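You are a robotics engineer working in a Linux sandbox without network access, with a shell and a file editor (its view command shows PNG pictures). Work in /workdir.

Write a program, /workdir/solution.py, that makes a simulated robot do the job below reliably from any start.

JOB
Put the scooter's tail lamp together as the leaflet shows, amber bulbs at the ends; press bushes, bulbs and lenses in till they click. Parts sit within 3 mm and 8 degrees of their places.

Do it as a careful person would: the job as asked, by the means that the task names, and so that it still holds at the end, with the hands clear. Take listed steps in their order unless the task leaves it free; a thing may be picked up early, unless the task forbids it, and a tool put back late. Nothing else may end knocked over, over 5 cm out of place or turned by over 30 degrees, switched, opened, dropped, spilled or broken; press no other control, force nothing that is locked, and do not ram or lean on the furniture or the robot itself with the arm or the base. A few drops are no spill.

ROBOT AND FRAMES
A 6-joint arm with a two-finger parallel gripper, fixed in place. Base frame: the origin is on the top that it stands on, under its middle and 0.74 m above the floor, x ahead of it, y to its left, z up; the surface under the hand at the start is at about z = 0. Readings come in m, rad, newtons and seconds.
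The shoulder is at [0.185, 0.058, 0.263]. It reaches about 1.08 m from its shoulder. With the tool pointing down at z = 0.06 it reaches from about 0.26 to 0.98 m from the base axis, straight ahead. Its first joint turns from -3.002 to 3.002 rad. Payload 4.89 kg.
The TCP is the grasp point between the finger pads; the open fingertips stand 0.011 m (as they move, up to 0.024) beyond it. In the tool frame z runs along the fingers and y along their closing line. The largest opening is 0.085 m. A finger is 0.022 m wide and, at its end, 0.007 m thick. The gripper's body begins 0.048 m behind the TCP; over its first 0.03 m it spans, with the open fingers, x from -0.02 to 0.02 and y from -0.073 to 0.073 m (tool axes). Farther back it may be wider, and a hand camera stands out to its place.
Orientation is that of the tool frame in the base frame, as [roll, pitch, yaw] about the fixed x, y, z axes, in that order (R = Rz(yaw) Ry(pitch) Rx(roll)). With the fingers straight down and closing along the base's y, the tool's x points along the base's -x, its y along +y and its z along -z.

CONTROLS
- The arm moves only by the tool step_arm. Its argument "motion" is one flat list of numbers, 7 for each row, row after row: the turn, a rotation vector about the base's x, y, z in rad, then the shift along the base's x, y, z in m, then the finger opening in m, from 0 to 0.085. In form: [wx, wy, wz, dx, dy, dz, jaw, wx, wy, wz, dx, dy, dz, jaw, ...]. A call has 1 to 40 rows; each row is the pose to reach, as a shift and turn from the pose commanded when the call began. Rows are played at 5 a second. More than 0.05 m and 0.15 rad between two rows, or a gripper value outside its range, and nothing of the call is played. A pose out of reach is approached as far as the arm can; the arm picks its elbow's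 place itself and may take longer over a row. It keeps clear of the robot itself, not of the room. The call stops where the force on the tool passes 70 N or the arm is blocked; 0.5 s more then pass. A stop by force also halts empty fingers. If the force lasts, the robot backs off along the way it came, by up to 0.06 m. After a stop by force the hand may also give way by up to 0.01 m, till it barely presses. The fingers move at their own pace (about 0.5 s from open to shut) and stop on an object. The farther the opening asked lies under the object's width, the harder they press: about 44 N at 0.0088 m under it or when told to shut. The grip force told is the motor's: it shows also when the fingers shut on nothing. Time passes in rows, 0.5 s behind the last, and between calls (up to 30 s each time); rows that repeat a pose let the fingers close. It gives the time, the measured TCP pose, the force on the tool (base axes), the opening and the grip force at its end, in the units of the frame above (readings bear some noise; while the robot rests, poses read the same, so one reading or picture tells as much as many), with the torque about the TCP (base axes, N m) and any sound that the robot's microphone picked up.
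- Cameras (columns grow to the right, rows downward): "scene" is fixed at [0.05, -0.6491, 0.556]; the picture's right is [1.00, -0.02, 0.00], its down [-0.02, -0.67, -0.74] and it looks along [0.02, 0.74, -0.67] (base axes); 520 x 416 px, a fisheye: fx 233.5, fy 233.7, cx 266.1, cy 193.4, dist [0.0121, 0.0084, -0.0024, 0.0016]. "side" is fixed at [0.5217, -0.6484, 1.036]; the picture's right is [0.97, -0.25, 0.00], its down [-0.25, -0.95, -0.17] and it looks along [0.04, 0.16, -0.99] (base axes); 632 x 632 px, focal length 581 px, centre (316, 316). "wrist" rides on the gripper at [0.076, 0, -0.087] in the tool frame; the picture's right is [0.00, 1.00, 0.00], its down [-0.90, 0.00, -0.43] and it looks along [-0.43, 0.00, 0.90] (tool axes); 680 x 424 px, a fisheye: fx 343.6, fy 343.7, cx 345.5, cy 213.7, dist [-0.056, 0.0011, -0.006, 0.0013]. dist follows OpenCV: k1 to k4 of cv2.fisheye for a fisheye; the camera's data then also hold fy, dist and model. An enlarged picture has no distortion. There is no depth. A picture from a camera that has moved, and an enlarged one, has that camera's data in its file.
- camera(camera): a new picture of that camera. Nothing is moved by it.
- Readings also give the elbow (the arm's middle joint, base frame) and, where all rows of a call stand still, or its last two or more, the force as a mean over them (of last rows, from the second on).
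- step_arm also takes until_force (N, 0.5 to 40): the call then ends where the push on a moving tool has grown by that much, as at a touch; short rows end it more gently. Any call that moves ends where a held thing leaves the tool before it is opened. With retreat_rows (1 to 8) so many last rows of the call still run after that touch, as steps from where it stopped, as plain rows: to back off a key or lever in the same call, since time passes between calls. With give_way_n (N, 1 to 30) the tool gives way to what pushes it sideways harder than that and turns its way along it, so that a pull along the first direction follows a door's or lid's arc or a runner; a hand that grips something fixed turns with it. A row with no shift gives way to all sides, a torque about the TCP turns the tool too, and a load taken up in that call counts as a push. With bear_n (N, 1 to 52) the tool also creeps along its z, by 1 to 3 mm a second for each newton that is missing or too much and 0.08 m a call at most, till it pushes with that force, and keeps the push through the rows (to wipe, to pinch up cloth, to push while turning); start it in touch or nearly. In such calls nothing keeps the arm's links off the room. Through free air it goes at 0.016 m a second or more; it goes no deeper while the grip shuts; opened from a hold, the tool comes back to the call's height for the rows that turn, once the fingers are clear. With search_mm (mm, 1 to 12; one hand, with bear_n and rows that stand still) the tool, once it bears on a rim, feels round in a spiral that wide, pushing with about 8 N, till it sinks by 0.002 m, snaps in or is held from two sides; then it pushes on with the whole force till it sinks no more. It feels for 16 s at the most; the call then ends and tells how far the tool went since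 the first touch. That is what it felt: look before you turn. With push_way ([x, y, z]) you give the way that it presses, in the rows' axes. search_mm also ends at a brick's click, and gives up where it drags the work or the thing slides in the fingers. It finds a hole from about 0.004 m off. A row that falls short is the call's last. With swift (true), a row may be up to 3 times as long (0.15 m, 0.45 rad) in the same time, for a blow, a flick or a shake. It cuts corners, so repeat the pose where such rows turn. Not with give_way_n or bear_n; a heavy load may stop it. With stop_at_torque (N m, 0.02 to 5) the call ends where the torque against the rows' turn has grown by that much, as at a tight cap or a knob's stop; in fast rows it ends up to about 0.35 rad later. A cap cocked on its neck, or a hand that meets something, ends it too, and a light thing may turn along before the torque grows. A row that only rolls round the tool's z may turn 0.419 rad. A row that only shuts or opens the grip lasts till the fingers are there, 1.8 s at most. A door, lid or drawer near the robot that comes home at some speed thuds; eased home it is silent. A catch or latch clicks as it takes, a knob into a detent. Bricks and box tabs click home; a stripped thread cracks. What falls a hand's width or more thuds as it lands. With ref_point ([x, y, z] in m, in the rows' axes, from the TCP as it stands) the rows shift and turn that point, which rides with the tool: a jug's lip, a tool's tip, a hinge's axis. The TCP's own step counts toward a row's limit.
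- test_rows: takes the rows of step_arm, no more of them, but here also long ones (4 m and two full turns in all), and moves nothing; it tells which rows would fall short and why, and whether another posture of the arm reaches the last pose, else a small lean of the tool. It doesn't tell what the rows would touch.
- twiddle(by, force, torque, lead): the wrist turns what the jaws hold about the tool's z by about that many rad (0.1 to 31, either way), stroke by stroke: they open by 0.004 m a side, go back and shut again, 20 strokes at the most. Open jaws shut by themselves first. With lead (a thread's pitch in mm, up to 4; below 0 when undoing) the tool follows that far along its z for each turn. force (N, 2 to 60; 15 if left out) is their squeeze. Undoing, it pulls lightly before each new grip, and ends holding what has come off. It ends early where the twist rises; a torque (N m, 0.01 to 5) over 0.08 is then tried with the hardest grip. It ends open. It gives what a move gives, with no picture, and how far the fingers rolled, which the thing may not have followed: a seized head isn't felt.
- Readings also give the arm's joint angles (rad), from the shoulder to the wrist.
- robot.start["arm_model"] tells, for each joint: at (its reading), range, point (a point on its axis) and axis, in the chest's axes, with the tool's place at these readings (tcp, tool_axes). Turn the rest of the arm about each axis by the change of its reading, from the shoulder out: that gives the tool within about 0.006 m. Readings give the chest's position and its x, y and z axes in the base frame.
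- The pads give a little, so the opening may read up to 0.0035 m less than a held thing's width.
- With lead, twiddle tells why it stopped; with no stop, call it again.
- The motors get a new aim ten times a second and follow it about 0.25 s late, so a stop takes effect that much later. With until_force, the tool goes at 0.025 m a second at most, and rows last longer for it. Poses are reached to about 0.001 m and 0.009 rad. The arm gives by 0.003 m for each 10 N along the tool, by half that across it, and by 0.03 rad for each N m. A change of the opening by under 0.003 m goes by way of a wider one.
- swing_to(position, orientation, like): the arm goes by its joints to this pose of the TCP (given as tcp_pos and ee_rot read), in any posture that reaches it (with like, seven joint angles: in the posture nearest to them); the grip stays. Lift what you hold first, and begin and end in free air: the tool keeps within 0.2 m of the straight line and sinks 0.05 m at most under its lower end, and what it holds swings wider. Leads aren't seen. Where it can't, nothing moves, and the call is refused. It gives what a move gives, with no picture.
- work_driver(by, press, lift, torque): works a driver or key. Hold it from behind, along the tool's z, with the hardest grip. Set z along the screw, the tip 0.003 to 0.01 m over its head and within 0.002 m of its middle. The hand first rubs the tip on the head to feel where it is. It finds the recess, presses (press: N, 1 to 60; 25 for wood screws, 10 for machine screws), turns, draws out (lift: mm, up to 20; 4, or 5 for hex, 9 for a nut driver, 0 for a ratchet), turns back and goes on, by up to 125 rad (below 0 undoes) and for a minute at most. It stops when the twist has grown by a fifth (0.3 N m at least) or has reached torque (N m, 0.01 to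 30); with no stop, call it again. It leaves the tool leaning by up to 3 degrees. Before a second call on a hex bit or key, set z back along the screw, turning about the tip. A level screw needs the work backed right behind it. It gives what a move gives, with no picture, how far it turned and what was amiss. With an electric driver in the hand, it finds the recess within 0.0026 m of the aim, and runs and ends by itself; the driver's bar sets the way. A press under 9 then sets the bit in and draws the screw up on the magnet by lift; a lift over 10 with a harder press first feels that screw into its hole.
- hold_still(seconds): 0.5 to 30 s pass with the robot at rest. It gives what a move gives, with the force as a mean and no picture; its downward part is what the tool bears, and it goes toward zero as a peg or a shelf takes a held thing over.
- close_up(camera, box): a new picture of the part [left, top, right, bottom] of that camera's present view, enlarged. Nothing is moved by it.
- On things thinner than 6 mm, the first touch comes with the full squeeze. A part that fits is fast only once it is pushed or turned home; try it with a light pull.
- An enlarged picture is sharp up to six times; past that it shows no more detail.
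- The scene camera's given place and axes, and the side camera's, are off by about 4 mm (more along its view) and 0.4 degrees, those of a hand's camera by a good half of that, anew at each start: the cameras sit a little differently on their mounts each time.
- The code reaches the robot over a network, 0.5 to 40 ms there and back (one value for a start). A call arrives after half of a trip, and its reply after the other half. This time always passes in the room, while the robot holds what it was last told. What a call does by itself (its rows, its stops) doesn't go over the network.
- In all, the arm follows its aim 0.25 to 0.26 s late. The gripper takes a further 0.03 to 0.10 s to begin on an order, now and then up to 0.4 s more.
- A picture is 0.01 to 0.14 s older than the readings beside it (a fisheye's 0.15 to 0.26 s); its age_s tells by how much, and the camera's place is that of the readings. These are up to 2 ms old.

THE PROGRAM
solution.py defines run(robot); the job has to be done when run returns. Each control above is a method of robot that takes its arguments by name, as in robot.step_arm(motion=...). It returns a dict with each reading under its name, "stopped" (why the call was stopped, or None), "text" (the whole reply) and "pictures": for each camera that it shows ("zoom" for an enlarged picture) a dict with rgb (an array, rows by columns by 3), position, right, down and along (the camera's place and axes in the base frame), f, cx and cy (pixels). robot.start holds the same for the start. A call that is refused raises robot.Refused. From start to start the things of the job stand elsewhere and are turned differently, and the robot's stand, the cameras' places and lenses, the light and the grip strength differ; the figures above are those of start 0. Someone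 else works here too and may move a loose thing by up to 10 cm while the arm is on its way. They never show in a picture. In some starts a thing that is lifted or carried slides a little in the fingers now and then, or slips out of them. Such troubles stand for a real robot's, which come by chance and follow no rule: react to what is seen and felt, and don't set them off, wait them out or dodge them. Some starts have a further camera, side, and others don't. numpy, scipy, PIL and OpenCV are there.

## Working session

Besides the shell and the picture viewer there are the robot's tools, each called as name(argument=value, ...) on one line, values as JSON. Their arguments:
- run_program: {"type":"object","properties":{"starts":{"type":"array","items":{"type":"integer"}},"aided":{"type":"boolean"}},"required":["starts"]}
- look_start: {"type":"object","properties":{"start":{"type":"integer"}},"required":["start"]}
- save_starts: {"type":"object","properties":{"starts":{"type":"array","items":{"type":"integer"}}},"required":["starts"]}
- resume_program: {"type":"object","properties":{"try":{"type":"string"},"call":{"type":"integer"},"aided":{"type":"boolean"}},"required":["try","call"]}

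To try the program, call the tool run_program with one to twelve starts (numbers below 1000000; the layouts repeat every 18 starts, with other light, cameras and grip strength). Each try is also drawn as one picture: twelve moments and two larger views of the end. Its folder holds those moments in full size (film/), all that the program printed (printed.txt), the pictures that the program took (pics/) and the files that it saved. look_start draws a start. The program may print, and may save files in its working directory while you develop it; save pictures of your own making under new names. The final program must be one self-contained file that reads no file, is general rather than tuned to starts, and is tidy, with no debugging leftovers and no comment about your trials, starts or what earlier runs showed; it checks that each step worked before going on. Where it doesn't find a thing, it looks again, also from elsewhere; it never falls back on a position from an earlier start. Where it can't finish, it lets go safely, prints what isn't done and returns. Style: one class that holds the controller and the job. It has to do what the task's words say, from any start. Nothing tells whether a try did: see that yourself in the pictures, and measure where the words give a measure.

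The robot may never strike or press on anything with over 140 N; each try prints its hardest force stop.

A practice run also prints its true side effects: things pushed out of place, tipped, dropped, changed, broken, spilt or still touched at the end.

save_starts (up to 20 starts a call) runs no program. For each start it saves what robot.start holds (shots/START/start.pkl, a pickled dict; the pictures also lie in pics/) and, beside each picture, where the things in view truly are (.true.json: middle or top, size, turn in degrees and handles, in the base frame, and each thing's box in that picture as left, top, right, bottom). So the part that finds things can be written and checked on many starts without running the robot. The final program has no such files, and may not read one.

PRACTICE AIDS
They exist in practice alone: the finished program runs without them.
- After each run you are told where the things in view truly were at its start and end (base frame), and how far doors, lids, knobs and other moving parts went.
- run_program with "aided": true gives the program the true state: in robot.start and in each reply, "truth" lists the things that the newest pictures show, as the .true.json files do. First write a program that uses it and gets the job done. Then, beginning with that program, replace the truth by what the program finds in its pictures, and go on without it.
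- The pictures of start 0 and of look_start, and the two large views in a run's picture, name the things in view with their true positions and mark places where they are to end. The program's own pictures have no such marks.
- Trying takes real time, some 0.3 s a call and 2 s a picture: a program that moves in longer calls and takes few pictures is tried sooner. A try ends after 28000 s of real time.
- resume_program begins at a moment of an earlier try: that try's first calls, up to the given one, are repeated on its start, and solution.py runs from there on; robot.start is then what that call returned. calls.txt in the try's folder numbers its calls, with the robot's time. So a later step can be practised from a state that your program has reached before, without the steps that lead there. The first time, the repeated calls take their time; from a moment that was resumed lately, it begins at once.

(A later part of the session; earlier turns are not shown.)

View /workdir/runs/060_start124/film.png

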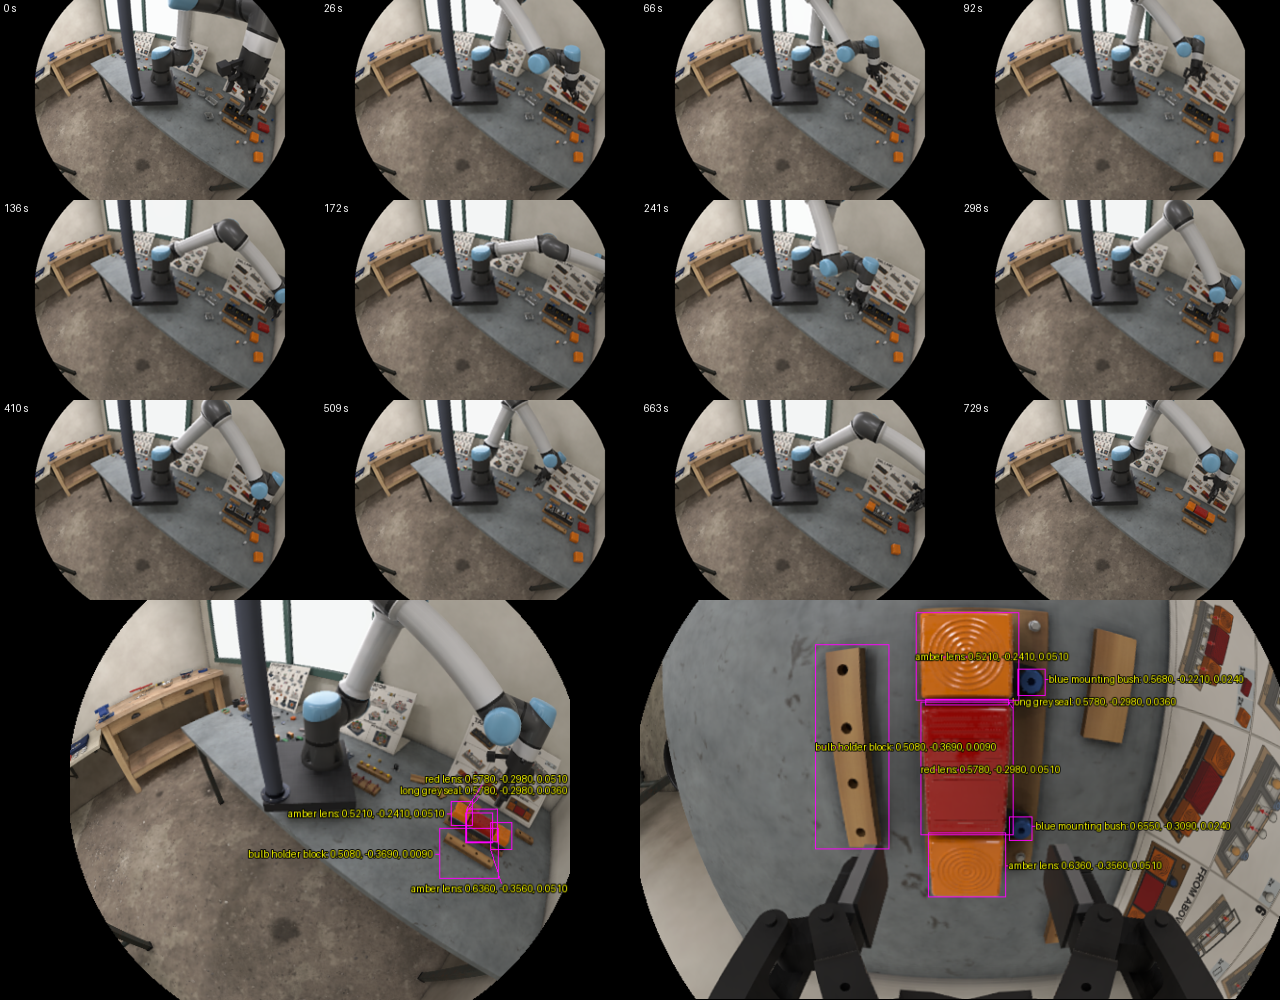

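```bash
cd /workdir && cmp solution.py tmp/final_1518.py && echo same && grep -n "^import\|^from\|^class\|^def run" solution.py && grep -c "" solution.py; grep -h "" runs/06[01]_*/printed.txt | sort | uniq -c
```

```text
same
7:import itertools
8:from collections import namedtuple
9:from contextlib import suppress
10:from types import SimpleNamespace as Record
12:import cv2
13:import numpy as np
14:from scipy.optimize import least_squares
15:from scipy.spatial.transform import Rotation
1000:class Setback(Exception):
1004:class Lost(Setback):
1008:class Hemmed(Setback):
1012:class LampAssembler:
1828:def run(robot):
1829
     12 The lamp is put together.
      1 amber lens: it is no longer where it was; trying again
      2 amber lens: it slipped out of the fingers; trying again
      2 blue bush: it is no longer where it was; trying again
      1 blue bush: it slipped out of the fingers; trying again
```

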